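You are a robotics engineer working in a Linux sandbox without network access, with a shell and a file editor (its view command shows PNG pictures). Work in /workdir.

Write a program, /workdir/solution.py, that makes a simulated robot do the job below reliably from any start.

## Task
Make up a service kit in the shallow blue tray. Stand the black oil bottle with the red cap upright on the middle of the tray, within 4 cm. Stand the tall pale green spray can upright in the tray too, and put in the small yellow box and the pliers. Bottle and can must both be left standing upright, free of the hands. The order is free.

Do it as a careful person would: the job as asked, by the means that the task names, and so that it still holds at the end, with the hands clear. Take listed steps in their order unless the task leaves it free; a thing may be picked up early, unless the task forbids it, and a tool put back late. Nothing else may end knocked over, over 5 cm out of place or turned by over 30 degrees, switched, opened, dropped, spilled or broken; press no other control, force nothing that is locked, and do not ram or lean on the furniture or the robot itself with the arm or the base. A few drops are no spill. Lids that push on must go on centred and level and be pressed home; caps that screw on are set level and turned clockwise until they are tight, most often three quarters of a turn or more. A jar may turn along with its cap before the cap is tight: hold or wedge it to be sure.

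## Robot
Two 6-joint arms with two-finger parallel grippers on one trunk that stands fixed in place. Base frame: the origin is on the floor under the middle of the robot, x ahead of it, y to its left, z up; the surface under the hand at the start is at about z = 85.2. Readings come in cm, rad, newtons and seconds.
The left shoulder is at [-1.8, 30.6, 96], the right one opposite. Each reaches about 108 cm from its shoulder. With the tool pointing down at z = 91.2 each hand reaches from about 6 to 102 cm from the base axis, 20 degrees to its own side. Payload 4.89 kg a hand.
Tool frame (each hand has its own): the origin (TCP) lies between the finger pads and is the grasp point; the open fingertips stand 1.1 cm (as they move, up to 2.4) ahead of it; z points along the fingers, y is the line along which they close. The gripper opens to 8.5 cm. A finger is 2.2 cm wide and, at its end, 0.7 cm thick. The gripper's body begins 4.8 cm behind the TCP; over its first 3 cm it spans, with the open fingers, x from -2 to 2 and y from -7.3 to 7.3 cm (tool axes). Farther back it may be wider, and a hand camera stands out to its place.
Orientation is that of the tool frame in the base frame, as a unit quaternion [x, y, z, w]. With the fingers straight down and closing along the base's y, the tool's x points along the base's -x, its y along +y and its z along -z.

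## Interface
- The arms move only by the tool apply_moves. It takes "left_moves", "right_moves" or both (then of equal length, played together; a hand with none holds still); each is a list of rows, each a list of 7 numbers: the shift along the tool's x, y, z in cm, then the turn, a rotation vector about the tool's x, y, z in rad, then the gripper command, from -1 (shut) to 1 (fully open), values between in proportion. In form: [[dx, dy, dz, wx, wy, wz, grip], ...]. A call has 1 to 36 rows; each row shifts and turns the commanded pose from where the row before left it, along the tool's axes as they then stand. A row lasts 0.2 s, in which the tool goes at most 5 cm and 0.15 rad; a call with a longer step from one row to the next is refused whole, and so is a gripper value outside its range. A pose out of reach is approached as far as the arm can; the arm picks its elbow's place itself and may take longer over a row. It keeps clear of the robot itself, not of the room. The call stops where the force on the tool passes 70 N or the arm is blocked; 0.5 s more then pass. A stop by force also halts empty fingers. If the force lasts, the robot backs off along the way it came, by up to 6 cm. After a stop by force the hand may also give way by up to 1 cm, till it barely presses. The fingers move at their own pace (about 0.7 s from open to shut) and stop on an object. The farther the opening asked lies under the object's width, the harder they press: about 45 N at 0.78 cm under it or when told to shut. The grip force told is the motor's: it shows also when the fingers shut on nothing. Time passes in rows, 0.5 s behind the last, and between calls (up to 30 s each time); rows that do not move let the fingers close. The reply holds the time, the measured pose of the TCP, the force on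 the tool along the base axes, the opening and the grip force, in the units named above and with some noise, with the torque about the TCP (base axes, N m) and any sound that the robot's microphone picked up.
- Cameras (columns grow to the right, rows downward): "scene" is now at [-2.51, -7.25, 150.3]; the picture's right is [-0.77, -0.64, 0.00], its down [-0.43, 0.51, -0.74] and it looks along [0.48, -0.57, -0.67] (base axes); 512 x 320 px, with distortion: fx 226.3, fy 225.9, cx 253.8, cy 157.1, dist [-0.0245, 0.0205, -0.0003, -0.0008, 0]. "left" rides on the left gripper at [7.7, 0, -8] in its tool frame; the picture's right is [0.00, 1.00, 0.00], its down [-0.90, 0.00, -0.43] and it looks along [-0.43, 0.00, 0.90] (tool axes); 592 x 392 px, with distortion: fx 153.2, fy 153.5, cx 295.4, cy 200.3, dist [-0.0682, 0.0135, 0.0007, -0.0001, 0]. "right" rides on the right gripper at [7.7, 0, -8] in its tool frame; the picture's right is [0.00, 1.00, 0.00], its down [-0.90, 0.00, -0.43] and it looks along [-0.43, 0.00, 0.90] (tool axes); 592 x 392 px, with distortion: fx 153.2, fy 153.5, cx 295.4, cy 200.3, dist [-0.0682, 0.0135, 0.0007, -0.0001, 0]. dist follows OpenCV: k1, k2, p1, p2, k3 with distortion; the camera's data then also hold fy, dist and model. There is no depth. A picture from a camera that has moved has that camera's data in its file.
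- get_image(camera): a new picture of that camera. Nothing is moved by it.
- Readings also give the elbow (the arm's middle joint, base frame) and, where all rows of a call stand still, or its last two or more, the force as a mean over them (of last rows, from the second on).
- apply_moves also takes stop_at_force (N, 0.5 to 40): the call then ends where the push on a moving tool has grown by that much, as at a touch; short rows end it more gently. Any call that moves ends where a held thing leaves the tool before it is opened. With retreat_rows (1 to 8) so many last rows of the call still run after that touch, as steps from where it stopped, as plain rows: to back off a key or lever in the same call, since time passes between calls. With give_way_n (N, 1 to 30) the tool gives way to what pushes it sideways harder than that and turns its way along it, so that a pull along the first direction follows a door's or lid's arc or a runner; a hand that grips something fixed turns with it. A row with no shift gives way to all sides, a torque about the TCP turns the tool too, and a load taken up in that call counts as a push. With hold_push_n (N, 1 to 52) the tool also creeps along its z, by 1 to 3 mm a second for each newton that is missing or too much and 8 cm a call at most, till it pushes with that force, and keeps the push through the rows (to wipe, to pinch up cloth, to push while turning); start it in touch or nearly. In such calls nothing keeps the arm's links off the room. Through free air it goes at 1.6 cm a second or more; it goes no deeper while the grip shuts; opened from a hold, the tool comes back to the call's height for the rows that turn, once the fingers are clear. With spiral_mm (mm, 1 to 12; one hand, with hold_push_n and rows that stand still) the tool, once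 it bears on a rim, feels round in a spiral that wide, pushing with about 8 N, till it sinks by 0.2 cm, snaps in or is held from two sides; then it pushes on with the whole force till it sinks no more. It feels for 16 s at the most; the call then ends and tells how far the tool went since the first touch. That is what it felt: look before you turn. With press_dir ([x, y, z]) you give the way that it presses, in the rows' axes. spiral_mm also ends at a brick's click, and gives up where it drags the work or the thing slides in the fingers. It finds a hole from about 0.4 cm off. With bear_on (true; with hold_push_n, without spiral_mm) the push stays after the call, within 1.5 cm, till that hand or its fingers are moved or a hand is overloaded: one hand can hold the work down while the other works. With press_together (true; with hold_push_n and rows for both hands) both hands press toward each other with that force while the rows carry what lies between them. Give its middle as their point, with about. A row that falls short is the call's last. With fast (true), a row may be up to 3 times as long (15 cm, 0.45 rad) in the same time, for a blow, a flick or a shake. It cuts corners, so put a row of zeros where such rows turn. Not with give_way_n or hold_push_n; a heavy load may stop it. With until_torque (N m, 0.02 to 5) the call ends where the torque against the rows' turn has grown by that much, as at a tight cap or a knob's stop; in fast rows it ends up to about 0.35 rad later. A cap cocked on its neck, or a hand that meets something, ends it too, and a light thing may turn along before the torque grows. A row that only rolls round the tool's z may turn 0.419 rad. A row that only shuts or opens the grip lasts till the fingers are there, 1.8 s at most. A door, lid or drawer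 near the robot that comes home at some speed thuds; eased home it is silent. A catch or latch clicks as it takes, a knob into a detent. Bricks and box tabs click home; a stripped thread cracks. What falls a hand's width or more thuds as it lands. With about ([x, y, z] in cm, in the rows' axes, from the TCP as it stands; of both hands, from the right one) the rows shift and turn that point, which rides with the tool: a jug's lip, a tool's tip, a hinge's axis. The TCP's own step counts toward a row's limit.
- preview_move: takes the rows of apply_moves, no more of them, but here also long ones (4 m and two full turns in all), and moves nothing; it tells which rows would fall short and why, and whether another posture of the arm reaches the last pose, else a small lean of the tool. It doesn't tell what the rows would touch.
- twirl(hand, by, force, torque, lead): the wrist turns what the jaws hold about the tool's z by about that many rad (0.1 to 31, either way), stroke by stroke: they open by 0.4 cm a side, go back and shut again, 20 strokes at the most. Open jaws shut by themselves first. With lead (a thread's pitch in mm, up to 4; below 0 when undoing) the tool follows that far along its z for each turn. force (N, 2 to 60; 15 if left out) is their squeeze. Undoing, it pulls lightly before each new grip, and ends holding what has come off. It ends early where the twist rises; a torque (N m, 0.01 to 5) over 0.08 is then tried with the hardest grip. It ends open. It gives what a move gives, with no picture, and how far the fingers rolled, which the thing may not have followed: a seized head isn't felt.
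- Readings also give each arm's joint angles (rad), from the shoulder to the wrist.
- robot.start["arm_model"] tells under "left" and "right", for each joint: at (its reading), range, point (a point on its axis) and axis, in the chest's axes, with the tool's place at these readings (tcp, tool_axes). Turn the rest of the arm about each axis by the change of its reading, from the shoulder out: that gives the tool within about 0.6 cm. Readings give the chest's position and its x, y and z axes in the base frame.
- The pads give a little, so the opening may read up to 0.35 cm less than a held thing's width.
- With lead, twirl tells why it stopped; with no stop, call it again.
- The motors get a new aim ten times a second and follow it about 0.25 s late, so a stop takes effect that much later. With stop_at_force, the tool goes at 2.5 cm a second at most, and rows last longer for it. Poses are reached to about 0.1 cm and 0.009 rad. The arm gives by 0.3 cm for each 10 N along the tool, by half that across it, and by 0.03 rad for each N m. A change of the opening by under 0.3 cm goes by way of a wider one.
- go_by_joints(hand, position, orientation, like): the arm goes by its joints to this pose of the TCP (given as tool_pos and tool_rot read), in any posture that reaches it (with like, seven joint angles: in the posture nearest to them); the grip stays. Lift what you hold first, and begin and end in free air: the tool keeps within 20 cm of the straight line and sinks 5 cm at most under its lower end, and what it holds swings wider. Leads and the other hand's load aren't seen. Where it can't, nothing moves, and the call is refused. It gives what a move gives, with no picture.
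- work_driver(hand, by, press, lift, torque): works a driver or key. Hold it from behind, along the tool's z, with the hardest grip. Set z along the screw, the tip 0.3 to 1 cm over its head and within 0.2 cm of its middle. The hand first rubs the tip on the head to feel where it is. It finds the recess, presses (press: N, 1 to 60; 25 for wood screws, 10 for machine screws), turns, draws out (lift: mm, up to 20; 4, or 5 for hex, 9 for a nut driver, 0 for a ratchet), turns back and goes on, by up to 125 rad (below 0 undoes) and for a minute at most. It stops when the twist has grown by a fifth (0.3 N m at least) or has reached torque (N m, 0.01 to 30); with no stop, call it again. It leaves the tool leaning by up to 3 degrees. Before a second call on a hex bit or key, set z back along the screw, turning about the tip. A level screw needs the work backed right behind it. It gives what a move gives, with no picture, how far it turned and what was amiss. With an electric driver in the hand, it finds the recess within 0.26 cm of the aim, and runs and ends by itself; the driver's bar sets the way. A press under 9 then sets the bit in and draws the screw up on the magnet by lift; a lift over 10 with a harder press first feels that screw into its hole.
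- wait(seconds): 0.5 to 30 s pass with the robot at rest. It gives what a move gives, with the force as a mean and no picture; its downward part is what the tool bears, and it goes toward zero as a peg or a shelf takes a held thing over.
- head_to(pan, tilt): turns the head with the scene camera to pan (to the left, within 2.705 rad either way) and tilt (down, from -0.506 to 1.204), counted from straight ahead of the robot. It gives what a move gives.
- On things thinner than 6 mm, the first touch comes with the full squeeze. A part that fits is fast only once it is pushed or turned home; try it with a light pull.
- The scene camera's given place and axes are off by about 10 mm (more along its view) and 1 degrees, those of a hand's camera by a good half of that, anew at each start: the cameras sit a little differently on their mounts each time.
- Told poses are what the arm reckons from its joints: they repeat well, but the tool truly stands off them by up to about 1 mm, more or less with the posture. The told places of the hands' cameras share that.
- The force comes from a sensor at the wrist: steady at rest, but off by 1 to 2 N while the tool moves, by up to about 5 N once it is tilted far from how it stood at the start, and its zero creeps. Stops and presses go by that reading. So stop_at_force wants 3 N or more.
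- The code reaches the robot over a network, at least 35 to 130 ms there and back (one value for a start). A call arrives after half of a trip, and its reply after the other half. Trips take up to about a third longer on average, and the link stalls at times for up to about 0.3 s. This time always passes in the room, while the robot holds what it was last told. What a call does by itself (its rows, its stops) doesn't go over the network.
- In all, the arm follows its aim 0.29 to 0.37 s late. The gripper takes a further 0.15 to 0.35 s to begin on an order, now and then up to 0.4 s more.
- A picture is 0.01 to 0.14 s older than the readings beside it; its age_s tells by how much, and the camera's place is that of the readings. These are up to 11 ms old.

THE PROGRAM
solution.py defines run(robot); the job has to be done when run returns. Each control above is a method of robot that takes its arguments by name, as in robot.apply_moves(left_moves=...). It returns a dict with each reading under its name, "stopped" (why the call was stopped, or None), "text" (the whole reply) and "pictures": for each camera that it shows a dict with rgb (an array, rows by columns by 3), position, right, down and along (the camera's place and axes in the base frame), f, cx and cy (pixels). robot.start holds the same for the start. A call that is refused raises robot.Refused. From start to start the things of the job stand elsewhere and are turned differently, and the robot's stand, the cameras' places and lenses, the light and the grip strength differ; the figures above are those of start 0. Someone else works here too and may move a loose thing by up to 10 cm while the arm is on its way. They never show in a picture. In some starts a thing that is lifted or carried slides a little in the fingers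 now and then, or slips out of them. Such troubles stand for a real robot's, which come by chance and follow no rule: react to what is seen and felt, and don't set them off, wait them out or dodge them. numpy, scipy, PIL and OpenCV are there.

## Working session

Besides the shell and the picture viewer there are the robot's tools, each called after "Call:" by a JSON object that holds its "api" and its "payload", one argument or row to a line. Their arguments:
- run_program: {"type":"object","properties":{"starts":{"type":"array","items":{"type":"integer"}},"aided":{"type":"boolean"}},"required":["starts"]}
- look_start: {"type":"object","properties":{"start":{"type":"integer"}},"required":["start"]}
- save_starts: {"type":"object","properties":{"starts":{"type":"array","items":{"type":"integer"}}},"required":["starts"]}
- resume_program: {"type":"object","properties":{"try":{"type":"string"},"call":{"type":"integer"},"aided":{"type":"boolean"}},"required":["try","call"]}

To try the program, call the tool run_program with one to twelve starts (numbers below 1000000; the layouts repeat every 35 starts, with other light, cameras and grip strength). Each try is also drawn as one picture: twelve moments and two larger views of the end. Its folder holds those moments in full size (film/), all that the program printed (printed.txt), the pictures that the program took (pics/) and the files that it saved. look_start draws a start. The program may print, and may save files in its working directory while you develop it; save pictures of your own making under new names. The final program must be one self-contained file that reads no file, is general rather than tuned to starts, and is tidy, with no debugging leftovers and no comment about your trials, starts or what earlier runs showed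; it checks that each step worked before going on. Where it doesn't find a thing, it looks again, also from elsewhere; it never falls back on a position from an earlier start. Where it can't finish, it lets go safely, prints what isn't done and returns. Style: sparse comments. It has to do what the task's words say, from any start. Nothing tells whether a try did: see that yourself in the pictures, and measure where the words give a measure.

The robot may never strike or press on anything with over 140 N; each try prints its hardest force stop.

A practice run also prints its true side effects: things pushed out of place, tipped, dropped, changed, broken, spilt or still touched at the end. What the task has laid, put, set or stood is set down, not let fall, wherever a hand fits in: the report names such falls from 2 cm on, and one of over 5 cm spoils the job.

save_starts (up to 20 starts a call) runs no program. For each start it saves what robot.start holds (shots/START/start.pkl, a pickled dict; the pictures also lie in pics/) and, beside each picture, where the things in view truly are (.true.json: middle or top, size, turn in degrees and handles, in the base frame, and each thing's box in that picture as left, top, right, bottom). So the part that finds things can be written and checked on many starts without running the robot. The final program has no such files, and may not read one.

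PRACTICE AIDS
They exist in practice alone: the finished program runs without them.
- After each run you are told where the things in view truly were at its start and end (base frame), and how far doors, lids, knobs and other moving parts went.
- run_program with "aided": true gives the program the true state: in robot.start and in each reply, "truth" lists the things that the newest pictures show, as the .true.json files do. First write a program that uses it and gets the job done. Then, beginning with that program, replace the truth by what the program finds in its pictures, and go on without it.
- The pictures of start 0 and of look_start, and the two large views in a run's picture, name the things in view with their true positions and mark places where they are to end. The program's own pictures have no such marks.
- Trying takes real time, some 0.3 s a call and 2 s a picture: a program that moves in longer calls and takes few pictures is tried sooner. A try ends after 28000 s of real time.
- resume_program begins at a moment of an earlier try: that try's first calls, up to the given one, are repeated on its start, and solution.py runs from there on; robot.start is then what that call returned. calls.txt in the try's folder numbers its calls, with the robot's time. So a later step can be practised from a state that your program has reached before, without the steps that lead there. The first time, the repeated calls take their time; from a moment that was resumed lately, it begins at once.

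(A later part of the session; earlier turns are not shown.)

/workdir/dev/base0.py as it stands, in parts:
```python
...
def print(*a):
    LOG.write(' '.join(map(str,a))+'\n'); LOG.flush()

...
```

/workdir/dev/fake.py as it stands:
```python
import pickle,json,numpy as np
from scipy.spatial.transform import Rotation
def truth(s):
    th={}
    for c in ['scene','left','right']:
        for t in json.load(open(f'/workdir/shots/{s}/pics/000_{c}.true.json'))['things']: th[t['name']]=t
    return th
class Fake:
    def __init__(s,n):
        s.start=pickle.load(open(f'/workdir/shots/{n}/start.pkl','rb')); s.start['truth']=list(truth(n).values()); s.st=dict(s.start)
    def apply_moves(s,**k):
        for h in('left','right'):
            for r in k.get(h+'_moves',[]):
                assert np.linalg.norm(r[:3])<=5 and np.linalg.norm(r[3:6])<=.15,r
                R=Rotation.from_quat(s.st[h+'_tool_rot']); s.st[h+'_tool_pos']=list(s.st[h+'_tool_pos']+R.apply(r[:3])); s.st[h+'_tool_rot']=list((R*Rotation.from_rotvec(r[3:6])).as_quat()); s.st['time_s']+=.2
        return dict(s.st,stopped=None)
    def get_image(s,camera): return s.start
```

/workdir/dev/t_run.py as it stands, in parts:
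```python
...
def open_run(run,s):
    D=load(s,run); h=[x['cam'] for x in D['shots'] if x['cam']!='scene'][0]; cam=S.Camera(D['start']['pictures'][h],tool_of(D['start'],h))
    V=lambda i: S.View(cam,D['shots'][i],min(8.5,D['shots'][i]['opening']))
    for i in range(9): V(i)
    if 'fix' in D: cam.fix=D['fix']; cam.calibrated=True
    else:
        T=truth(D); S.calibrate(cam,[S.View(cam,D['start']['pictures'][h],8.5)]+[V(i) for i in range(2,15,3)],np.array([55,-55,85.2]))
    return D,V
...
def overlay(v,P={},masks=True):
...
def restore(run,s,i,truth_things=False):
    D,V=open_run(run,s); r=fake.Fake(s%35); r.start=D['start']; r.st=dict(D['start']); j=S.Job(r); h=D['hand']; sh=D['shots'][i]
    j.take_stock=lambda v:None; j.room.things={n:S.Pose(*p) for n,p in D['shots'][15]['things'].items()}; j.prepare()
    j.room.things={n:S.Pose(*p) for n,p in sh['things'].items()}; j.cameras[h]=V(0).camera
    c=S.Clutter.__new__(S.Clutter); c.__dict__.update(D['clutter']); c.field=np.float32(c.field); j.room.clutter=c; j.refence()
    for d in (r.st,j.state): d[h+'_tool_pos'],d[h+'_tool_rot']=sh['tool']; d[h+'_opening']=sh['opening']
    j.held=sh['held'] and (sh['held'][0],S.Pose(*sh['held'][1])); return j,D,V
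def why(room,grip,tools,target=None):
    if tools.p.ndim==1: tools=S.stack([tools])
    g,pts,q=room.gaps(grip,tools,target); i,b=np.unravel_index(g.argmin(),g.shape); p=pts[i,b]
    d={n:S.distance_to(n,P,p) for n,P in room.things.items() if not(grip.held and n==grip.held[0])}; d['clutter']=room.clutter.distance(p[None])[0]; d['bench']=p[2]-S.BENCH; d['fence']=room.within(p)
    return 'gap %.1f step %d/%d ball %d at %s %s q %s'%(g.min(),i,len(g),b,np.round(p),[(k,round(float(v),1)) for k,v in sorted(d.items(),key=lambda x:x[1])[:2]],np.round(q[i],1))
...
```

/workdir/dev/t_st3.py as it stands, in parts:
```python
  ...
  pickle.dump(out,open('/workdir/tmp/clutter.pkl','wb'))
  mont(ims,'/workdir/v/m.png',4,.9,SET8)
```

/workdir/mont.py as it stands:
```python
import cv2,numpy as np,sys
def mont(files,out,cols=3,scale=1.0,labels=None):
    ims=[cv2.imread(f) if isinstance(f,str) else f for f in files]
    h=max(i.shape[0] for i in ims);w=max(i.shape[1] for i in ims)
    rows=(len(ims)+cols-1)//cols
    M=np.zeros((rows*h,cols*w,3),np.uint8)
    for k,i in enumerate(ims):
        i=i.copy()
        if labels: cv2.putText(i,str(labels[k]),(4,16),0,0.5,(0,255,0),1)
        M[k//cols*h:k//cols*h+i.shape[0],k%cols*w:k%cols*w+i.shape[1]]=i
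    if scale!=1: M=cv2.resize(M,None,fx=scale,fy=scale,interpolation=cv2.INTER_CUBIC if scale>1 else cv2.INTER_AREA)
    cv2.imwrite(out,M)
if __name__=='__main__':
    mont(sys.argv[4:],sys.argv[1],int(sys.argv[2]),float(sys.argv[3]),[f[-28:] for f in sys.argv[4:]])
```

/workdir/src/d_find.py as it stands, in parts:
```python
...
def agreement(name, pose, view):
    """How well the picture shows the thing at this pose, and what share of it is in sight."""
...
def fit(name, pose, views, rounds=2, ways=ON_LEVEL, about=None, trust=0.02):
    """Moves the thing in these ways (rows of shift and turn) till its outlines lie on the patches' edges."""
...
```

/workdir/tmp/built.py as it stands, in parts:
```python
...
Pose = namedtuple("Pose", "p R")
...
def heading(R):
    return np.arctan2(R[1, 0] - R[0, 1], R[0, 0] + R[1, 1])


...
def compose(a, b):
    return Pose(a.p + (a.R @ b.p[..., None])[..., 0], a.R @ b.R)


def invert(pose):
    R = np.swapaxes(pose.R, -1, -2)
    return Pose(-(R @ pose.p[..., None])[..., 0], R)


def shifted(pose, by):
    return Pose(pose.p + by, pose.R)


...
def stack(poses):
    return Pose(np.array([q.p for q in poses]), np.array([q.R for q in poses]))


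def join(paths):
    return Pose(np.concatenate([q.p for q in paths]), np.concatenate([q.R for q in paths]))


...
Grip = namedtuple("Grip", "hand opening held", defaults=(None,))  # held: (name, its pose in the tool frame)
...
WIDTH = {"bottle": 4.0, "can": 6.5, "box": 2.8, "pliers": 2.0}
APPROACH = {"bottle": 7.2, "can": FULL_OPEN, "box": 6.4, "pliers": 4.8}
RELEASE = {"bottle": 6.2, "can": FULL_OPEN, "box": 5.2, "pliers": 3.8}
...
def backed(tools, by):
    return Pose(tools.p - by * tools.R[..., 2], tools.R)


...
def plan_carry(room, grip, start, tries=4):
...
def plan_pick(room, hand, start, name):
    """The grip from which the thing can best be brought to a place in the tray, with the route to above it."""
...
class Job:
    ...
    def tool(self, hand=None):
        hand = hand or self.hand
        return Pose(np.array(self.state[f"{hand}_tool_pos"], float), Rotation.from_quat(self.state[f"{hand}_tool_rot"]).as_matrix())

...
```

```bash
cd /workdir && cat dev/dbg.py dev/mk.py dev/lg.sh dev/ed.py dev/t_run.py dev/t_plan.py dev/t_why.py; ls runs | tail -20; ls runs/014_3
```

```text
# ---- development wrapper
import pickle, time, traceback
LOG=open('log.txt','w')
def log(*a):
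    LOG.write(' '.join(str(np.round(x,2).tolist()) if isinstance(x,(np.ndarray,float)) else str(x) for x in a)+'\n'); LOG.flush()
class Spy:
    def __init__(s,robot): s.r=robot; s.start=robot.start; s.Refused=robot.Refused; s.shots=[]; s.state=dict(robot.start); s.n=0; s.last={}
    def __getattr__(s,k):
        f=getattr(s.r,k)
        def call(**kw):
            r=f(**kw); s.n+=1
            if k=='get_image':
                c=kw['camera']; d=dict(r['pictures'][c]); d['cam']=c; d['truth']=r.get('truth'); d['opening']=s.state.get(c+'_opening'); d['time']=s.state['time_s']; d['things']={n:tuple(p) for n,p in JOB.room.things.items()}; d['held']=JOB.held and (JOB.held[0],tuple(JOB.held[1])); d['call']=s.n; s.shots.append(d)
                d['tool']=(s.state.get(c+'_tool_pos'),s.state.get(c+'_tool_rot')); ch=[]
                for t in r.get('truth') or []:
                    nm=t['name']; v=np.array(t.get('centre') or t.get('top') or [0,0,0]); o=s.last.get(nm)
                    if o is None or np.abs(o-v).max()>.15: ch.append('%s %s %s'%(nm.split()[-1],v.tolist(),t.get('yaw','')))
                    s.last[nm]=v
                if JOB.held:
                    T=JOB.tool(); key=dict(box=('box',),can=('can','button'),bottle=('bottle','lid'),pliers=('pliers',))[JOB.held[0]]; ch=[x for x in ch if x.split()[0] not in key+('handle',)]
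                    for t in r.get('truth') or []:
                        if t['name'].split()[-1] in key:
                            v=(np.array(t['centre'])-T.p); o=s.inhand.setdefault(t['name'],T.R.T@v); dv=v-T.R@o
                            if np.abs(dv).max()>.25: ch.append('SLID %s %s'%(t['name'].split()[-1],np.round(dv,1).tolist()))
                else: s.inhand={}
                log('#%d pic %d %s'%(s.n,len(s.shots)-1,c),'; '.join(ch))
            elif k!='preview_move':
                s.state.update(r); h='left' if 'left_moves' in kw else 'right' if 'right_moves' in kw else getattr(s,'h','right'); s.h=h
                log('#%d t=%.1f'%(s.n,r['time_s']),k[:5],h[0],len(kw.get(h+'_moves',[])),{a:b for a,b in kw.items() if 'moves' not in a} or '','p',np.array(r[h+'_tool_pos']),'o',r[h+'_opening'],'F',np.array(r.get(h+'_mean force',r[h+'_ft_force'])),'q1',r[h+'_joint angles'][0],r['stopped'] or '',[l for l in r['text'].split('\n') if any(w in l for w in('sound','hardest','heard'))] or '')
            return r
        return call
_run=globals().get('run')
def run(robot):
    spy=Spy(robot)
    try: BODY(spy)
    except Exception: log(traceback.format_exc()); print(traceback.format_exc()[-600:])
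    finally:
        c=JOB.room.clutter
        pickle.dump(dict(shots=spy.shots,start=dict(robot.start),fix=JOB.cameras[JOB.hand].fix,hand=JOB.hand,clutter=c and dict(origin=c.origin,heights=c.heights,bench=c.bench,field=np.float16(c.field))),open('shots.pkl','wb'))
_init=Job.__init__
def _i(self,robot):
    global JOB; JOB=self; _init(self,robot)
Job.__init__=_i
import sys,glob
src=''.join(open(f).read() for f in sorted(glob.glob('/workdir/src/[a-z]_*.py')))
if len(sys.argv)>1 and sys.argv[1]=='final': out=src
else:
    out=src+open('/workdir/dev/dbg.py').read()+(open('/workdir/dev/'+sys.argv[1]).read() if len(sys.argv)>1 else 'BODY=_run\n')
open('/workdir/solution.py','w').write(out); compile(out,'s','exec'); print(out.count('\n'),'lines')
#!/bin/bash
# usage: lg.sh RUN START [from-call] [to-call]: everything;   with B=1 only the notes
awk -v f=${3:-34} -v t=${4:-9999} '/^#/{n=substr($1,2)+0} n>=f && n<=t' /workdir/runs/$1_start$2/log.txt | grep -v '^#[0-9]* pic [0-9]* [a-z]* $' | grep -v '^things' | sed "s/apply //; s/{'stop_at_force': \([0-9.]*\)}/s\1/; s/, /,/g; s/np.float64//g; s/stopped in row \([0-9]*\) ([a-z]* hand): the force on the tool changed.*tool got/TOUCH\1/" | ( [ -n "$B" ] && grep -v '^#[0-9]* t=' || cat ) | awk '!seen[$0]++' | cut -c1-200
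def sub(f,a,b):
    f='/workdir/'+f; s=open(f).read(); assert s.count(a)==1,(f,a,s.count(a)); open(f,'w').write(s.replace(a,b))
def cut(f,a,b,new):
    f='/workdir/'+f; s=open(f).read(); assert s.count(a)==1,(f,a,s.count(a)); i=s.index(a); j=s.index(b,i+1) if b else len(s); open(f,'w').write(s[:i]+new+s[j:])
from t_find import *
def open_run(run,s):
    D=load(s,run); h=[x['cam'] for x in D['shots'] if x['cam']!='scene'][0]; cam=S.Camera(D['start']['pictures'][h],tool_of(D['start'],h))
    V=lambda i: S.View(cam,D['shots'][i],min(8.5,D['shots'][i]['opening']))
    for i in range(9): V(i)
    if 'fix' in D: cam.fix=D['fix']; cam.calibrated=True
    else:
        T=truth(D); S.calibrate(cam,[S.View(cam,D['start']['pictures'][h],8.5)]+[V(i) for i in range(2,15,3)],np.array([55,-55,85.2]))
    return D,V
def truth_at(D,i):
    T={t['name']:t for t in D['start']['truth']}
    for s in D['shots'][:i+1]:
        for t in s['truth'] or []: T[t['name']]=t
    return T
COL=dict(blue=(255,0,0),red=(0,0,255),yellow=(0,255,255),green=(0,255,0),purple=(255,0,255))
def overlay(v,P={},masks=True):
    im=(255*(v.rgb[...,::-1]/255.)**.8).astype(np.uint8).copy()
    if masks:
        for c,m in v.masks.items(): im[m&v.free]=(im[m&v.free]*.5+np.array(COL[c])*.5)
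        im[~v.free]//=2
    for n,p in P.items():
        for c,pts in S.PARTS.get(n,[]):
            cv2.drawContours(im,cv2.findContours(v.silhouette(S.apply(p,pts)).view(np.uint8),0,1)[0],-1,(255,255,255),1)
        if n=='pliers':
            for u in v.project(S.apply(p,np.c_[np.concatenate(S.SLEEVES+[S.HEAD]),np.full(28,.7)])): cv2.circle(im,tuple(np.int32(u).tolist()),1,(0,0,255),-1)
    return im

import fake,copy
def restore(run,s,i,truth_things=False):
    D,V=open_run(run,s); r=fake.Fake(s%35); r.start=D['start']; r.st=dict(D['start']); j=S.Job(r); h=D['hand']; sh=D['shots'][i]
    j.take_stock=lambda v:None; j.room.things={n:S.Pose(*p) for n,p in D['shots'][15]['things'].items()}; j.prepare()
    j.room.things={n:S.Pose(*p) for n,p in sh['things'].items()}; j.cameras[h]=V(0).camera
    c=S.Clutter.__new__(S.Clutter); c.__dict__.update(D['clutter']); c.field=np.float32(c.field); j.room.clutter=c; j.refence()
    for d in (r.st,j.state): d[h+'_tool_pos'],d[h+'_tool_rot']=sh['tool']; d[h+'_opening']=sh['opening']
    j.held=sh['held'] and (sh['held'][0],S.Pose(*sh['held'][1])); return j,D,V
def why(room,grip,tools,target=None):
    if tools.p.ndim==1: tools=S.stack([tools])
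    g,pts,q=room.gaps(grip,tools,target); i,b=np.unravel_index(g.argmin(),g.shape); p=pts[i,b]
    d={n:S.distance_to(n,P,p) for n,P in room.things.items() if not(grip.held and n==grip.held[0])}; d['clutter']=room.clutter.distance(p[None])[0]; d['bench']=p[2]-S.BENCH; d['fence']=room.within(p)
    return 'gap %.1f step %d/%d ball %d at %s %s q %s'%(g.min(),i,len(g),b,np.round(p),[(k,round(float(v),1)) for k,v in sorted(d.items(),key=lambda x:x[1])[:2]],np.round(q[i],1))
S.log=lambda *a:None
from t_find import *
import fake,copy
CL=pickle.load(open('/workdir/tmp/clutter.pkl','rb'))
def setup(s):
    r=fake.Fake(s); T=fake.truth(s); P=true_poses(T)
    if s==15: P['pliers']=pliers_pose(dict(centre=[90,38,0],yaw=-90))
    if s in (15,24): c=CL[s]
    else:
        c=copy.copy(CL[34]); sh=np.array([0,T['sliding vice jaw']['centre'][1]+24.3,0]); c.origin=c.origin+sh; c.bench=c.bench+sh[:2]
    j=S.Job(r); j.take_stock=lambda v:None; j.room.things=P; j.prepare(); j.room.clutter=c
    j.room.fence(np.concatenate([j.known_free,[(*p.p[:2],15) for p in P.values()],np.c_[c.bench,np.full(len(c.bench),5)]]))
    return j
def desc(t): return 'lean %3.0f dir %4.0f'%(np.degrees(np.arctan2(t.R[2,0],-t.R[2,2])),np.degrees(np.arctan2(-t.R[0,1],t.R[1,1]))+180 )
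def sim(j,verbose=True):
    room=j.room; start=j.tool(); out=[]; todo=list(S.ORDER); worst=9
    while todo:
        t=time.time(); plans=[]
        for n in todo:
            p=S.plan_pick(room,j.hand,start,n)
            if p: plans.append((p.gap,n,p))
            if p and p.gap>.5: break
        if not plans: out.append('NO PLAN %s'%todo); worst=-9; break
        _,n,p=max(plans); todo.remove(n); g=S.Grip(j.hand,S.WIDTH[n],(n,S.compose(S.invert(p.tool),room.things[n])))
        c=S.plan_carry(room,g,S.shifted(p.tool,S.UP)); room.things[n]=S.compose(c.tool,g.held[1]); start=S.backed(c.tool,S.HOVER)
        loc=room.things['tray'].R.T@(S.apply(room.things[n],np.array([S.MIDDLE[n]]))[0]-room.things['tray'].p); worst=min(worst,p.gap)
        out.append('%s g%.1f l%.0f h%.0f (%.0f,%.0f) %.0fs'%(n[:3],p.gap,np.degrees(np.arctan2(p.tool.R[2,0],-p.tool.R[2,2])),c.legs[1].p[0,2]-c.tool.p[2],loc[0],loc[1],time.time()-t))
    return worst,' | '.join(out)
if __name__=='__main__':
    for s in map(int,sys.argv[1:]): print(s,sim(setup(s))[1],flush=True)
from t_plan import *
def why(room,grip,tools,target=None):
    if tools.p.ndim==1: tools=S.stack([tools])
    g,pts,q=room.gaps(grip,tools,target); i,b=np.unravel_index(g.argmin(),g.shape); p=pts[i,b]
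    d={n:S.distance_to(n,P,p) for n,P in room.things.items() if not(grip.held and n==grip.held[0])}; d['clutter']=room.clutter.distance(p[None])[0]; d['bench']=p[2]-S.BENCH; d['fence']=room.within(p)
    return 'gap %.1f step %d/%d ball %d at %s %s'%(g.min(),i,len(g),b,np.round(p),[(k,round(float(v),1)) for k,v in sorted(d.items(),key=lambda x:x[1])[:2]])
def explain(j,n,start):
    room=j.room; p=S.plan_pick(room,j.hand,start,n)
    if not p: print(n,'none'); return start
    e=S.Grip(j.hand,S.APPROACH[n]); g=S.Grip(j.hand,S.WIDTH[n],(n,S.compose(S.invert(p.tool),room.things[n])))
    c=S.plan_carry(room,g,S.shifted(p.tool,S.UP))
    print(n,'gap %.1f'%p.gap,'z',np.round(p.tool.R[:,2],1),'-> z',np.round(c.tool.R[:,2],1),np.round(c.tool.p),'h %.0f'%(c.legs[1].p[0,2]-c.tool.p[2]))
    print('   grasp',why(room,e,S.stack([S.backed(p.tool,b) for b in(0,3.5,7)]),n)); print('   carry',why(room,g,S.join(c.legs))); print('   place',why(room,g._replace(opening=S.RELEASE[n]),c.tool))
    room.things[n]=S.compose(c.tool,g.held[1]); return S.backed(c.tool,7)
if __name__=='__main__':
  for a in sys.argv[1:]:
    s,o=a.split(':'); j=setup(int(s)); st=j.tool(); print('==',s)
    for k in o: st=explain(j,dict(x='box',p='pliers',c='can',b='bottle')[k],st)
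008_start21
008_start24
008_start28
008_start32
008_start34
008_start9
009_start1
009_start9
010_start1
010_start9
011_start9
012_start9
013_start1
013_start3
013_start5
013_start9
014_start1
014_start3
014_start5
014_start9ls: cannot access 'runs/014_3': No such file or directory
```

```bash
cd /workdir && ls runs/ | grep 014; B=1 dev/lg.sh 014 3 | cut -c1-260 | tail -150
```

```text
014_start1
014_start3
014_start5
014_start9
#35 pic 15 right cover [98.7,-72.6,89.0] 128.0; flap [89.8,-29.9,90.9] 90.0
#39 pic 17 right sheet [115.3,-63.6,85.4] 90.0
refit pliers 1.76 [-0.09,0.1,0.0] -0.05
refit pliers 1.79 [0.05,-0.48,0.0] 0.05
refit pliers 1.82 [0.09,-0.45,0.0] 0.05
grip pliers 1.87
swing 8 1.18 1.1
swing -12 1.23 1.09
carry 1.14 [36.93,-43.17,88.24] 8.56
swing 8 1.18 0.95
swing 4 1.13 0.91
swing 8 1.15 0.96
swing 4 1.2 1.07
swing 8 1.19 1.01
down True [0.06,0.01,0.05]
#62 pic 27 right pliers [33.4,-41.9,86.1] -125.0; handle [33.9,-44.2,86.1] 
options [('box',(1.4),[-0.4,-0.6,-0.7])]
refit box 0.96 [0.27,-0.07,0.0] 0.04
refit box 0.95 [-0.01,0.05,0.0] 0.0
refit box 0.97 [0.05,0.09,0.0] -0.0
grip box 2.99
hold box 2.99 0.97 0.97 [0.05,0.07,0.03] [0.01,-0.01,-0.0]
carry 1.53 [39.33,-66.58,91.87] 5.53
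TROUBLE the box slipped out
#81 pic 35 right box [34.9,-23.7,86.5] 108.0
options [('box',(0.3),[-0.1,-0.4,-0.9]),('can',(1.9),[0.2,-0.8,-0.6])]
refit can 0.86 [0.01,-0.11,0.0] 0.0
refit can 0.79 [0.02,-0.04,0.0] 0.0
refit can 0.81 [-0.0,0.05,0.0] 0.0
grip can 6.49
hold can 6.49 0.95 0.96 [0.01,-0.03,0.04] [-0.0,-0.0,0.0]
carry 1.81 [39.29,-65.1,102.37] 5.51
TROUBLE the can slipped out
#100 pic 43 right can [73.2,-74.0,95.7] 30.0; button [73.2,-74.0,107.6] 
refit can 0.86 [-0.01,0.01,0.0] 0.0
refit can 0.8 [0.04,-0.02,0.0] 0.0
refit can 0.8 [-0.03,0.09,0.0] 0.0
grip can 6.39
hold can 6.39 0.97 0.97 [0.01,-0.03,-0.0] [-0.0,-0.0,-0.0]
carry 1.82 [39.3,-65.14,102.43] 5.52
hold can 6.39 0.97 0.97 [-0.01,0.05,-0.02] [0.0,0.0,0.0]
hold can 6.39 0.97 0.97 [0.0,-0.01,-0.02] [-0.0,-0.0,-0.0]
hold can 6.39 0.95 0.96 [-0.0,0.09,0.02] [0.01,0.0,0.0]
hold can 6.39 0.96 0.97 [0.0,-0.08,0.0] [-0.01,-0.0,0.0]
down True [-0.03,-0.11,0.05]
#127 pic 55 right can [39.2,-65.3,96.1] 16.0; button [39.2,-65.3,108.0] 
options [('box',(-0.7),[-0.0,-0.1,-1.0]),('bottle',(1.2),[-0.5,0.0,-0.9])]
refit bottle 0.96 [0.06,-0.12,0.0] 0.0
refit bottle 0.93 [-0.0,0.0,0.0] 0.0
refit bottle 0.94 [0.01,-0.0,0.0] 0.0
grip bottle 3.91
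hold bottle 3.91 0.59 0.65 [-17.72,0.02,10.55] [-0.0,0.99,-0.0]
carry 1.25 [32.9,-55.12,108.17] 3.12
hold bottle 3.91 0.74 0.88 [-0.66,0.01,0.56] [-0.0,0.09,-0.0]
carry 1.48 [33.39,-54.18,108.66] 4.0
hold bottle 3.91 0.86 0.87 [0.0,-0.0,-0.07] [0.0,-0.0,0.0]
hold bottle 3.91 0.84 0.87 [-0.65,0.53,0.59] [0.04,0.05,0.0]
#147 pic 64 right SLID bottle [-0.2,1.2,-1.1]; SLID lid [0.1,-0.5,0.2]
hold bottle 3.91 0.5 0.52 [-2.15,10.18,8.65] [0.72,0.15,0.0]
#149 pic 65 right can [37.7,-67.4,96.1] 43.0; button [37.7,-67.4,108.0] ; SLID bottle [3.3,6.5,-5.1]; SLID lid [-1.1,-2.1,0.4]
watch can 0.21 0.6 [37.72,-67.43,85.6]
hold bottle 3.64 0.0 0.0 [0.08,0.15,-0.03] [0.01,-0.0,0.0]
#151 pic 66 right SLID bottle [3.4,6.6,-5.0]; SLID lid [-1.1,-2.1,0.4]
watch can 0.25 0.63 [37.71,-68.45,85.2]
hold bottle 3.64 0.0 0.0 [0.0,0.0,0.0] [0.0,0.0,0.0]
carry 1.48 [33.39,-54.18,108.66] 2.48
#152 pic 67 right SLID bottle [3.4,6.6,-5.0]; SLID lid [-1.1,-2.1,0.5]
hold bottle 3.64 0.0 0.0 [0.15,0.28,-0.02] [0.01,-0.01,-0.0]
#154 pic 68 right SLID bottle [3.4,6.6,-5.1]; SLID lid [-1.1,-2.2,0.4]
#155 pic 69 right SLID bottle [3.4,6.6,-5.1]; SLID lid [-1.1,-2.2,0.4]
hold bottle 3.64 0.01 0.01 [3.02,5.85,0.92] [0.3,-0.16,0.0]
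down True [-0.05,0.05,-1.85]
#159 pic 70 right bottle [32.9,-55.2,96.7] -27.0; lid [32.9,-55.2,107.1] -27.0
watch bottle 0.48 0.91 [32.8,-55.28,85.6]
options [('box',(-0.7),[-0.0,-0.1,-1.0])]
TROUBLE no clear way to go on
```

```bash
cd /workdir && cat dev/mont.py 2>/dev/null || ls; cat > dev/t_show.py <<'EOF'
from t_run import *
run,s=sys.argv[1],int(sys.argv[2]); ids=list(map(int,sys.argv[3:]))
D,V=open_run(run,s); ims=[]
for i in ids:
    v=V(i); sh=D['shots'][i]; P={n:S.Pose(*p) for n,p in sh['things'].items()}
    im=overlay(v,P,masks=False); cv2.putText(im,str(i),(5,20),0,.7,(0,255,255),2); ims.append(im)
while len(ims)%2: ims.append(ims[0]*0)
cv2.imwrite('/workdir/v/m.png',np.vstack([np.hstack(ims[k:k+2]) for k in range(0,len(ims),2)]))
EOF
cd dev && head -20 t_find.py; python t_show.py 014 3 59 60 61 62 63 64
```

```text
dev
mont.py
pics
runs
shots
solution.py
src
start0
summ.py
tmp
v
from lib import *
fix=pickle.load(open('/workdir/tmp/fix.pkl','rb'))
N={'tray':'blue parts tray','bottle':'motor oil bottle','can':'parts cleaner can','box':'yellow spark plug box'}
PER={'tray':180,'bottle':180,'can':1e-3,'box':90,'pliers':360}
def pliers_pose(t,off=126):
    p=S.standing(*t['centre'][:2],np.radians(t['yaw'])); return S.compose(p,S.Pose(np.array([-.8,3.3,0]),S.turn_z(np.radians(off))))
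def true_poses(T):
    P={n:S.standing(*T[k]['centre'][:2],np.radians(T[k]['yaw'])) for n,k in N.items() if k in T}
    if 'blue pliers' in T: P['pliers']=pliers_pose(T['blue pliers'])
    return P
def err(n,r,P):
    if r is None: return '%s NONE'%n
    return '%s %.2f %3.0f° s%.2f%s'%(n,np.linalg.norm((r.pose.p-P[n].p)[:2]),S.wrap(np.degrees(S.heading(r.pose.R)-S.heading(P[n].R)),PER[n]),r.score,'' if r.pose.R[2,2]>.9 else ' LYING')
level=lambda p: S.BENCH+0*p[...,0]
if __name__=='__main__':
  for s in SET:
    D=load(s); cam,V,T,mid=views_of(D,fix[s]); P=true_poses(T); out=[]
    for n in N:
        t=time.time(); r=S.locate(n,V,level,lambda p:np.linalg.norm((p-mid)[:2])<60); out.append(err(n,r,P)+' %.1fs'%(time.time()-t))
    t=time.time(); r=S.locate_pliers(V,level,mid,45); out.append(err('pliers',r,P)+' %.1fs'%(time.time()-t))
```

View /workdir/v/m.png

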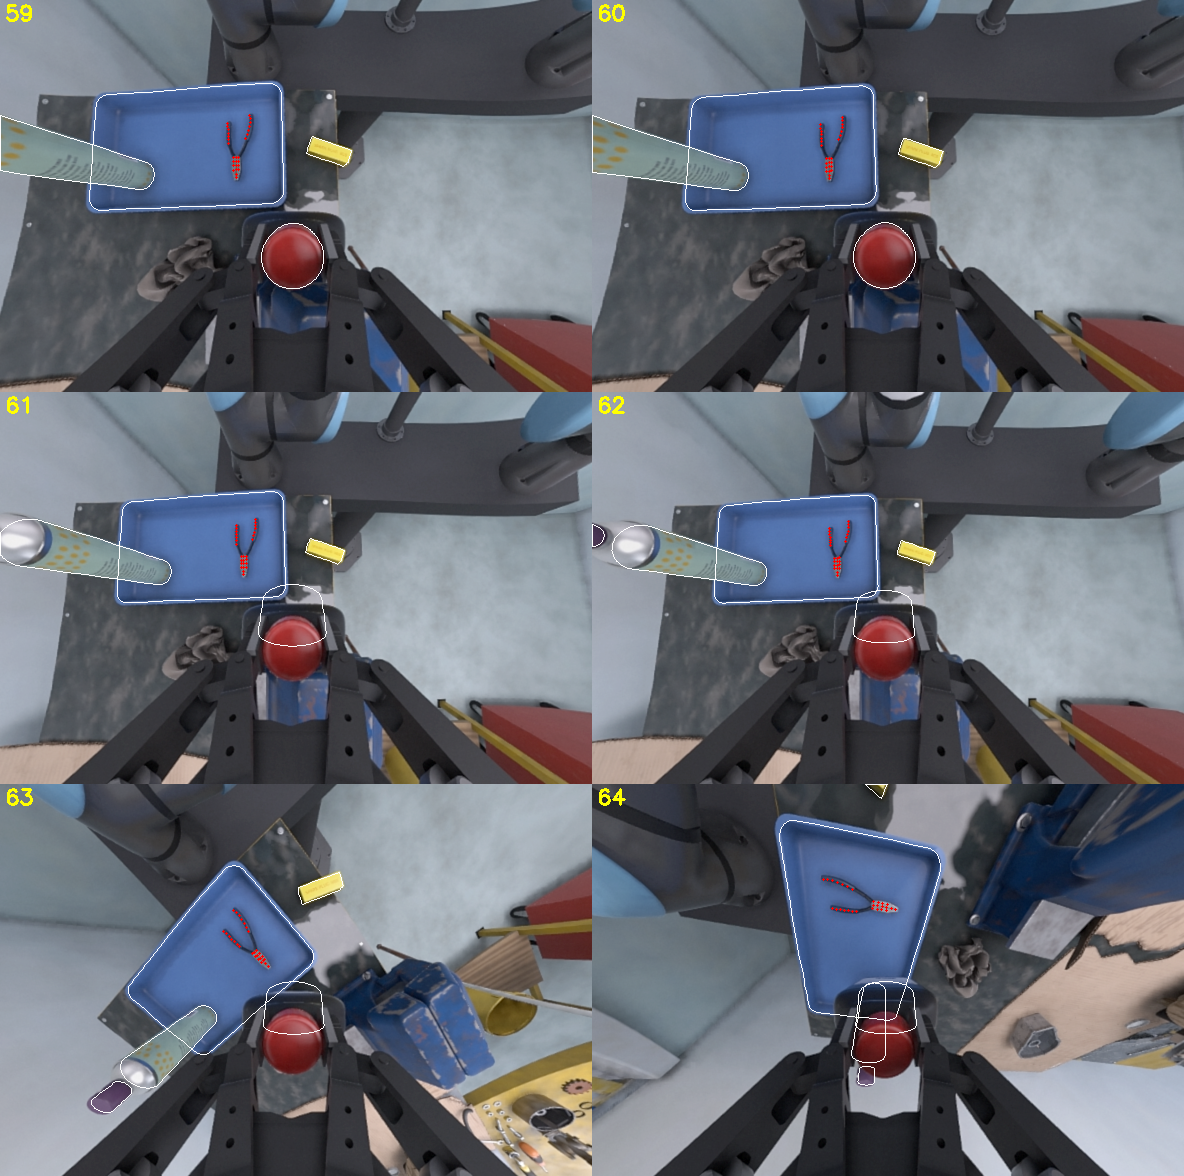

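```bash
cd /workdir && dev/lg.sh 014 3 128 146 | cut -c1-200; cd dev; cat > /tmp/a.py <<'EOF'
import sys; sys.path.insert(0,'/workdir/dev')
from t_run import *
D,V=open_run('014',3)
ims=[]
for i in (58,59,60):
    v=V(i); sh=D['shots'][i]; P=S.Pose(*sh['things']['bottle'])
    q=S.fit('bottle',P,[v],ways=np.eye(6)[:3])
    print(i,S.agreement('bottle',P,v),S.agreement('bottle',q,v),q.p-P.p)
    ims.append(cv2.resize(overlay(v,{'bottle':q})[190:320,220:370],None,fx=3,fy=3,interpolation=0))
cv2.imwrite('/workdir/v/m.png',np.hstack(ims))
EOF
python /tmp/a.py
```

```text
#128 t=230.6 r 19  p [53.35,-30.92,113.22] o 7.24 F [0.1,-1.7,-0.3] q1 -0.04  
#129 t=231.7 r 1  p [53.43,-30.87,112.62] o 7.24 F [0.5,-1.7,0.2] q1 -0.04  
refit bottle 0.96 [0.06,-0.12,0.0] 0.0
#131 t=232.9 r 1  p [53.4,-31.03,112.53] o 7.24 F [0.3,-1.4,-0.5] q1 -0.04  
#132 t=235.3 r 6 s6 p [51.67,-30.99,109.55] o 7.24 F [0.5,-1.6,-0.1] q1 -0.04  
refit bottle 0.93 [-0.0,0.0,0.0] 0.0
#134 t=237.9 r 6 s6 p [49.98,-30.97,106.5] o 7.24 F [0.7,-1.9,-0.3] q1 -0.04  
refit bottle 0.94 [0.01,-0.0,0.0] 0.0
#136 t=240.1 r 3  p [49.99,-30.99,106.8] o 3.91 F [-0.46,-2.46,6.03] q1 -0.04  
grip bottle 3.91
#138 t=242.1 r 5  p [49.88,-30.96,107.29] o 3.91 F [0.0,-1.5,-6.9] q1 -0.04  
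hold bottle 3.91 0.59 0.65 [-17.72,0.02,10.55] [-0.0,0.99,-0.0]
carry 1.25 [32.9,-55.12,108.17] 3.12
#140 t=244.0 r 4  p [49.98,-31.02,111.48] o 3.91 F [0.5,-1.7,-6.9] q1 -0.04  
hold bottle 3.91 0.74 0.88 [-0.66,0.01,0.56] [-0.0,0.09,-0.0]
carry 1.48 [33.39,-54.18,108.66] 4.0
#142 t=245.2 r 1  p [49.93,-31.04,112.68] o 3.91 F [0.4,-1.8,-7.0] q1 -0.04  
hold bottle 3.91 0.86 0.87 [0.0,-0.0,-0.07] [0.0,-0.0,0.0]
#144 t=248.3 r 10  p [44.46,-38.7,112.67] o 3.91 F [-0.4,-0.1,-6.6] q1 -0.31  
hold bottle 3.91 0.84 0.87 [-0.65,0.53,0.59] [0.04,0.05,0.0]
#146 t=251.5 r 10  p [38.91,-46.41,112.67] o 3.91 F [0.5,0.3,-5.8] q1 -0.43  
58 (np.float64(0.9350836699365263), np.float64(1.0)) (np.float64(0.9497378970089423), np.float64(1.0)) [ 0.18718932 -0.01490369 -0.61909704]
59 (np.float64(0.7817710263060392), np.float64(0.5833333333333334)) (np.float64(0.6026849471579548), np.float64(0.5)) [-0.77473433 -0.27412544  2.1871273 ]
60 (np.float64(0.7542624166048925), np.float64(0.5833333333333334)) (np.float64(0.8823811809889582), np.float64(0.8125)) [ 0.378065   -0.31502247 -2.57582788]
```

View /workdir/v/m.png

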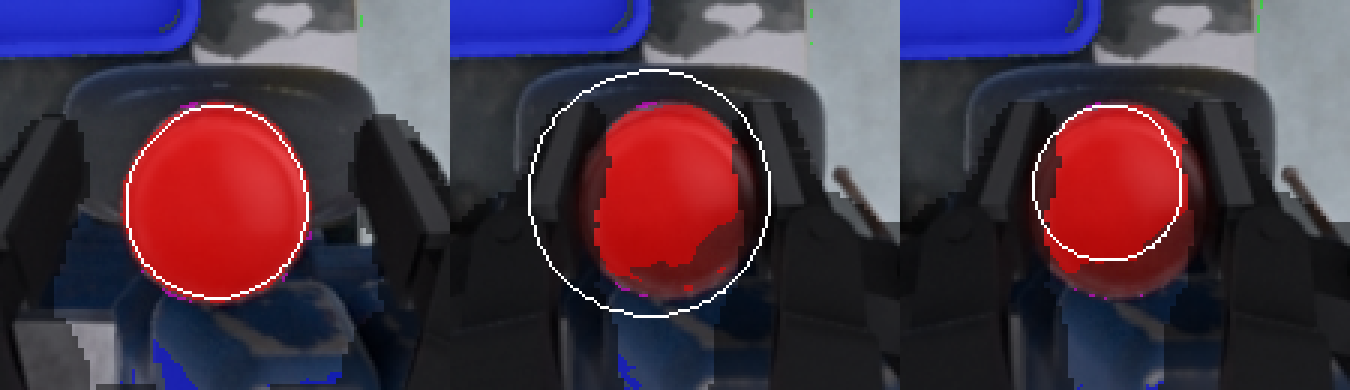

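```bash
cd /workdir && dev/lg.sh 014 3 72 100 | cut -c1-220; echo; dev/lg.sh 014 5 40 120 | cut -c1-200
```

```text
#72 t=136.2 r 6 s6 p [34.12,-23.89,91.46] o 6.43 F [1.6,-1.4,0.7] q1 0.44  
refit box 0.97 [0.05,0.09,0.0] -0.0
#74 t=138.6 r 3  p [34.12,-23.88,91.47] o 2.99 F [1.72,-1.32,0.87] q1 0.44  
grip box 2.99
#76 t=140.6 r 5  p [34.14,-23.87,92.4] o 2.99 F [1.5,-1.8,-0.6] q1 0.44  
hold box 2.99 0.97 0.97 [0.05,0.07,0.03] [0.01,-0.01,-0.0]
carry 1.53 [39.33,-66.58,91.87] 5.53
#78 t=143.4 r 5  p [34.08,-23.9,97.38] o 0.0 F [1.4,-1.7,0.0] q1 0.44 stopped in row 5 (right hand): the held thing left the tool; the commanded pose is now the measured one 
#79 t=145.2 r 5  p [35.24,-22.17,99.49] o 0.0 F [1.1,-1.9,0.4] q1 0.46  
TROUBLE the box slipped out
#80 t=149.5 r 16  p [40.83,-13.93,122.86] o 8.53 F [0.2,-0.7,0.3] q1 0.43  
#81 pic 35 right box [34.9,-23.7,86.5] 108.0
#82 t=153.3 r 12  p [61.15,-47.3,129.1] o 8.53 F [-0.4,-0.1,0.1] q1 -0.37  
options [('box',(0.3),[-0.1,-0.4,-0.9]),('can',(1.9),[0.2,-0.8,-0.6])]
#84 t=161.4 r 15  p [72.74,-70.28,113.17] o 8.53 F [1.6,0.2,1.2] q1 -0.36  
#86 t=163.4 r 5  p [72.85,-70.23,106.08] o 8.53 F [1.3,0.0,1.3] q1 -0.36  
refit can 0.86 [0.01,-0.11,0.0] 0.0
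#88 t=164.6 r 1  p [72.89,-70.3,105.94] o 8.53 F [1.9,0.1,1.3] q1 -0.36  
#89 t=167.0 r 6 s6 p [73.53,-73.19,104.05] o 8.53 F [1.5,0.5,1.1] q1 -0.4  
refit can 0.79 [0.02,-0.04,0.0] 0.0
#91 t=169.6 r 6 s6 p [74.16,-75.9,101.96] o 8.53 F [1.3,0.7,0.7] q1 -0.43  
refit can 0.81 [-0.0,0.05,0.0] 0.0
#93 t=171.8 r 3  p [74.18,-75.89,101.97] o 6.49 F [2.16,0.58,1.21] q1 -0.43  
grip can 6.49
#95 t=173.7 r 5  p [74.16,-75.91,102.88] o 6.49 F [1.8,0.0,-4.1] q1 -0.44  
hold can 6.49 0.95 0.96 [0.01,-0.03,0.04] [-0.0,-0.0,0.0]
carry 1.81 [39.29,-65.1,102.37] 5.51
#97 t=176.6 r 5  p [74.14,-75.9,107.99] o 2.96 F [1.6,0.0,0.7] q1 -0.43  
#98 t=178.4 r 5  p [73.62,-73.52,109.66] o 2.96 F [1.7,-0.2,-3.9] q1 -0.4  
TROUBLE the can slipped out
#99 t=182.1 r 14  p [61.71,-61.92,128.72] o 8.53 F [0.3,0.1,0.3] q1 -0.58  
#100 pic 43 right can [73.2,-74.0,95.7] 30.0; button [73.2,-74.0,107.6] 

refit pliers 1.93 [-0.1,-0.1,0.0] 0.01
#41 t=95.2 r 1  p [73.11,-57.4,94.82] o 4.84 F [0.1,0.1,0.1] q1 -0.4  
#42 t=97.5 r 6 s6 p [73.37,-57.77,91.25] o 4.8 F [-0.7,-0.7,0.6] q1 -0.4  
#43 pic 18 right sheet [115.3,-63.6,85.4] 90.0
refit pliers 1.92 [-0.09,0.16,0.0] -0.0
#44 t=100.2 r 6 s6 p [73.71,-58.19,87.75] o 4.8 F [-0.1,-0.2,0.6] q1 -0.41  
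refit pliers 1.9 [0.06,-0.19,0.0] -0.01
#46 t=102.6 r 3  p [73.72,-58.19,87.77] o 1.91 F [0.03,0.25,0.4] q1 -0.41  
grip pliers 1.91
swing 0 1.3 1.3
#48 t=104.5 r 5  p [73.76,-58.17,88.77] o 1.87 F [-1.1,-0.2,-2.0] q1 -0.4  
#49 pic 21 right SLID pliers [-0.1,-0.0,-0.3]
swing -12 1.28 1.23
carry 1.2 [31.7,-55.8,88.17] 8.6
#50 t=106.9 r 6  p [73.71,-58.14,96.77] o 1.87 F [-1.1,0.2,-1.9] q1 -0.4  
#51 pic 22 right SLID pliers [0.7,-1.1,-2.8]
swing -48 1.28 0.08
carry 1.1 [38.58,-55.51,87.67] 17.5
#52 t=110.3 r 6  p [73.72,-58.13,105.22] o 1.87 F [-1.0,-0.2,-2.3] q1 -0.4  
#53 pic 23 right SLID pliers [0.7,-1.2,-2.8]
swing 0 1.29 1.29
#54 t=113.3 r 10  p [56.14,-56.76,105.08] o 1.87 F [1.8,0.5,-1.9] q1 -0.55  
#55 pic 24 right SLID pliers [0.5,-0.5,-4.0]
swing -20 1.23 0.62
carry -0.99 [39.03,-57.11,87.12] 17.96
#56 pic 25 right SLID pliers [0.5,-0.5,-4.0]
swing 0 1.24 1.24
#57 t=115.8 r 7  p [47.55,-57.0,97.33] o 1.87 F [2.5,-0.3,-1.6] q1 -0.59  
#58 pic 26 right SLID pliers [-0.5,0.1,-4.5]
swing -12 1.29 0.58
TROUBLE no way to set the pliers down in the tray
```

```bash
cd /workdir && ls runs/014_start3 runs/014_start5; cat runs/014_start3/printed.txt | tail -20; grep -h "SLID\|slipped\|left the tool" runs/0{09,10,11,12,13,14}_*/log.txt | cut -c1-160 | awk '!s[$0]++' | head -5; for d in runs/0{09,10,11,12,13,14}_*; do echo $d $(grep -c "left the tool" $d/log.txt) $(grep -c SLID $d/log.txt); done
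```

```text
runs/014_start3:
calls.txt
film
film.png
log.txt
pics
printed.txt
shots.pkl
solution.py

runs/014_start5:
calls.txt
film
film.png
log.txt
pics
printed.txt
shots.pkl
solution.py
Not done: ['box']
#54 pic 24 right SLID pliers [0.4, 1.0, -1.7]
#47 t=97.4 apply r 5  p [69.76, -56.22, 88.73] o 0.0 F [0.3, -0.5, 0.0] q1 -0.45 stopped in row 5 (right hand): the held thing left the tool; the commanded pose
TROUBLE stopped in row 5 (right hand): the held thing left the tool; the commanded pose is now the measured one
#78 t=143.4 apply r 5  p [34.08, -23.9, 97.38] o 0.0 F [1.4, -1.7, 0.0] q1 0.44 stopped in row 5 (right hand): the held thing left the tool; the commanded pose 
TROUBLE the box slipped out
runs/009_start1 0 0
runs/009_start9 0 0
runs/010_start1 0 0
runs/010_start9 0 0
runs/011_start9 0 0
runs/012_start9 0 0
runs/013_start1 0 1
runs/013_start3 2 0
runs/013_start5 0 0
runs/013_start9 0 0
runs/014_start1 0 0
runs/014_start3 1 6
runs/014_start5 0 6
runs/014_start9 0 4
```

```bash
cd /workdir/dev; cat > /tmp/a.py <<'EOF'
import sys; sys.path.insert(0,'/workdir/dev')
from t_run import *
for pic in (36,55,70):
    j,D,V=restore('014',3,pic); room=j.room; n='box'
    p=S.plan_pick(room,j.hand,j.tool(),n)
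    e=S.Grip(j.hand,S.APPROACH[n]); g=S.Grip(j.hand,S.WIDTH[n],(n,S.compose(S.invert(p.tool),room.things[n])))
    c=S.plan_carry(room,g,S.shifted(p.tool,S.UP))
    print(pic,'gap %.1f'%p.gap,'z',np.round(p.tool.R[:,2],1),'-> z',np.round(c.tool.R[:,2],1),np.round(c.tool.p),'h %.0f'%(c.legs[1].p[0,2]-c.tool.p[2]))
    print('   grasp',why(room,e,S.stack([S.backed(p.tool,b) for b in(0,3.5,7)]),n)); print('   carry',why(room,g,S.join(c.legs))); print('   place',why(room,g._replace(opening=S.RELEASE[n]),c.tool))
print({n:np.round([*p.p,S.heading(p.R)],1) for n,p in room.things.items()})
v=V(60); print(np.exp(v.logs[245:290:5,275:320:6]).round().astype(int).reshape(9,-1))
EOF
python /tmp/a.py; grep -m3 -o "grip_force[^,]*" /workdir/runs/014_start5/calls.txt; sed -n 44,48p /workdir/runs/014_start5/calls.txt | cut -c1-300
```

```text
36 gap 1.6 z [-0.  -0.7 -0.7] -> z [-0.3 -0.6 -0.7] [ 39. -67.  92.] h 6
   grasp gap 4.5 step 0/3 ball 40 at [ 37. -21.  95.] [('box', 2.5), ('bench', 10.0)] q [ 0.6  0.1  2.2  1.7  2.2 -0.8]
   carry gap 1.6 step 26/30 ball 0 at [ 13. -30.  96.] [('bench', 10.8), ('tray', 11.6)] q [-0.5 -0.   2.3  2.3  2.4 -1.7]
   place gap 1.6 step 0/1 ball 0 at [ 13. -30.  96.] [('bench', 10.8), ('tray', 11.6)] q [-0.5  0.1  2.3  2.5  2.4 -1.7]
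55 gap -0.7 z [-0.  -0.1 -1. ] -> z [-0.1  0.1 -1. ] [ 39. -38.  88.] h 5
   grasp gap 4.0 step 0/3 ball 33 at [ 39. -25.  90.] [('box', 3.3), ('bench', 4.7)] q [ 0.3 -0.1  2.4  2.2  1.7 -1. ]
   carry gap 0.0 step 22/23 ball 59 at [ 36. -37.  90.] [('tray', 2.1), ('bench', 4.7)] q [-0.3 -0.2  2.4  2.   1.5  0.2]
   place gap -0.7 step 0/1 ball 24 at [ 39. -35.  87.] [('tray', 0.3), ('bench', 1.6)] q [-0.3 -0.2  2.4  2.1  1.5  0.2]
70 gap -0.7 z [-0.  -0.1 -1. ] -> z [-0.1  0.1 -1. ] [ 39. -38.  88.] h 5
   grasp gap 4.0 step 0/3 ball 33 at [ 39. -25.  90.] [('box', 3.3), ('bench', 4.7)] q [ 0.3 -0.1  2.4  2.2  1.7 -1. ]
   carry gap 0.0 step 22/23 ball 59 at [ 36. -37.  90.] [('tray', 2.1), ('bench', 4.7)] q [-0.3 -0.2  2.4  2.   1.5  0.2]
   place gap -0.7 step 0/1 ball 24 at [ 39. -35.  87.] [('tray', 0.3), ('bench', 1.6)] q [-0.3 -0.2  2.4  2.1  1.5  0.2]
{'tray': array([ 33.8, -53.3,  85.2,   1.6]), 'bottle': array([ 33.8, -53.3,  85.6,  -0.5]), 'box': array([ 36.1, -19.9,  86.6,  -0.3]), 'can': array([ 37.7, -68.4,  85.2,   0.2]), 'pliers': array([ 36.4, -43.2,  85.6,   0. ])}
[[145  40  37 149  39  36 143  38  36 148  52  50 158  76  74 161  85  83
  154  68  67 173 103 100]
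 [134  34  32 138  37  34 138  37  34 141  46  44 146  69  67 153  84  82
  150  76  74 143  77  75]
 [129  34  32 129  35  32 134  37  34 134  38  35 134  56  54 137  69  67
  129  66  65  96  40  39]
 [121  32  30 127  33  31 129  34  31 126  35  32 119  40  38 114  45  42
  103  38  37  77  25  24]
 [113  28  26 113  27  26 116  28  26 113  29  27 105  30  28  96  29  28
   84  25  24  64  21  21]
 [102  25  23  99  23  21 103  24  21 100  24  22  94  24  23  85  25  23
   76  23  22  65  26  26]
 [ 98  29  28  93  21  20  94  22  20  93  22  20  90  23  21  83  24  22
   76  23  23  46  23  26]
 [ 90  33  33  86  27  26  83  21  20  83  20  19  83  21  20  79  23  22
   80  40  40  20  23  31]
 [ 39  36  45  77  36  38  85  35  34  85  34  34  85  34  33  69  38  42
   20  26  40  25  33  45]]
44 100.2 s apply_moves
45 100.3 s get_image
46 102.6 s apply_moves
47 102.7 s get_image
48 104.5 s apply_moves
```

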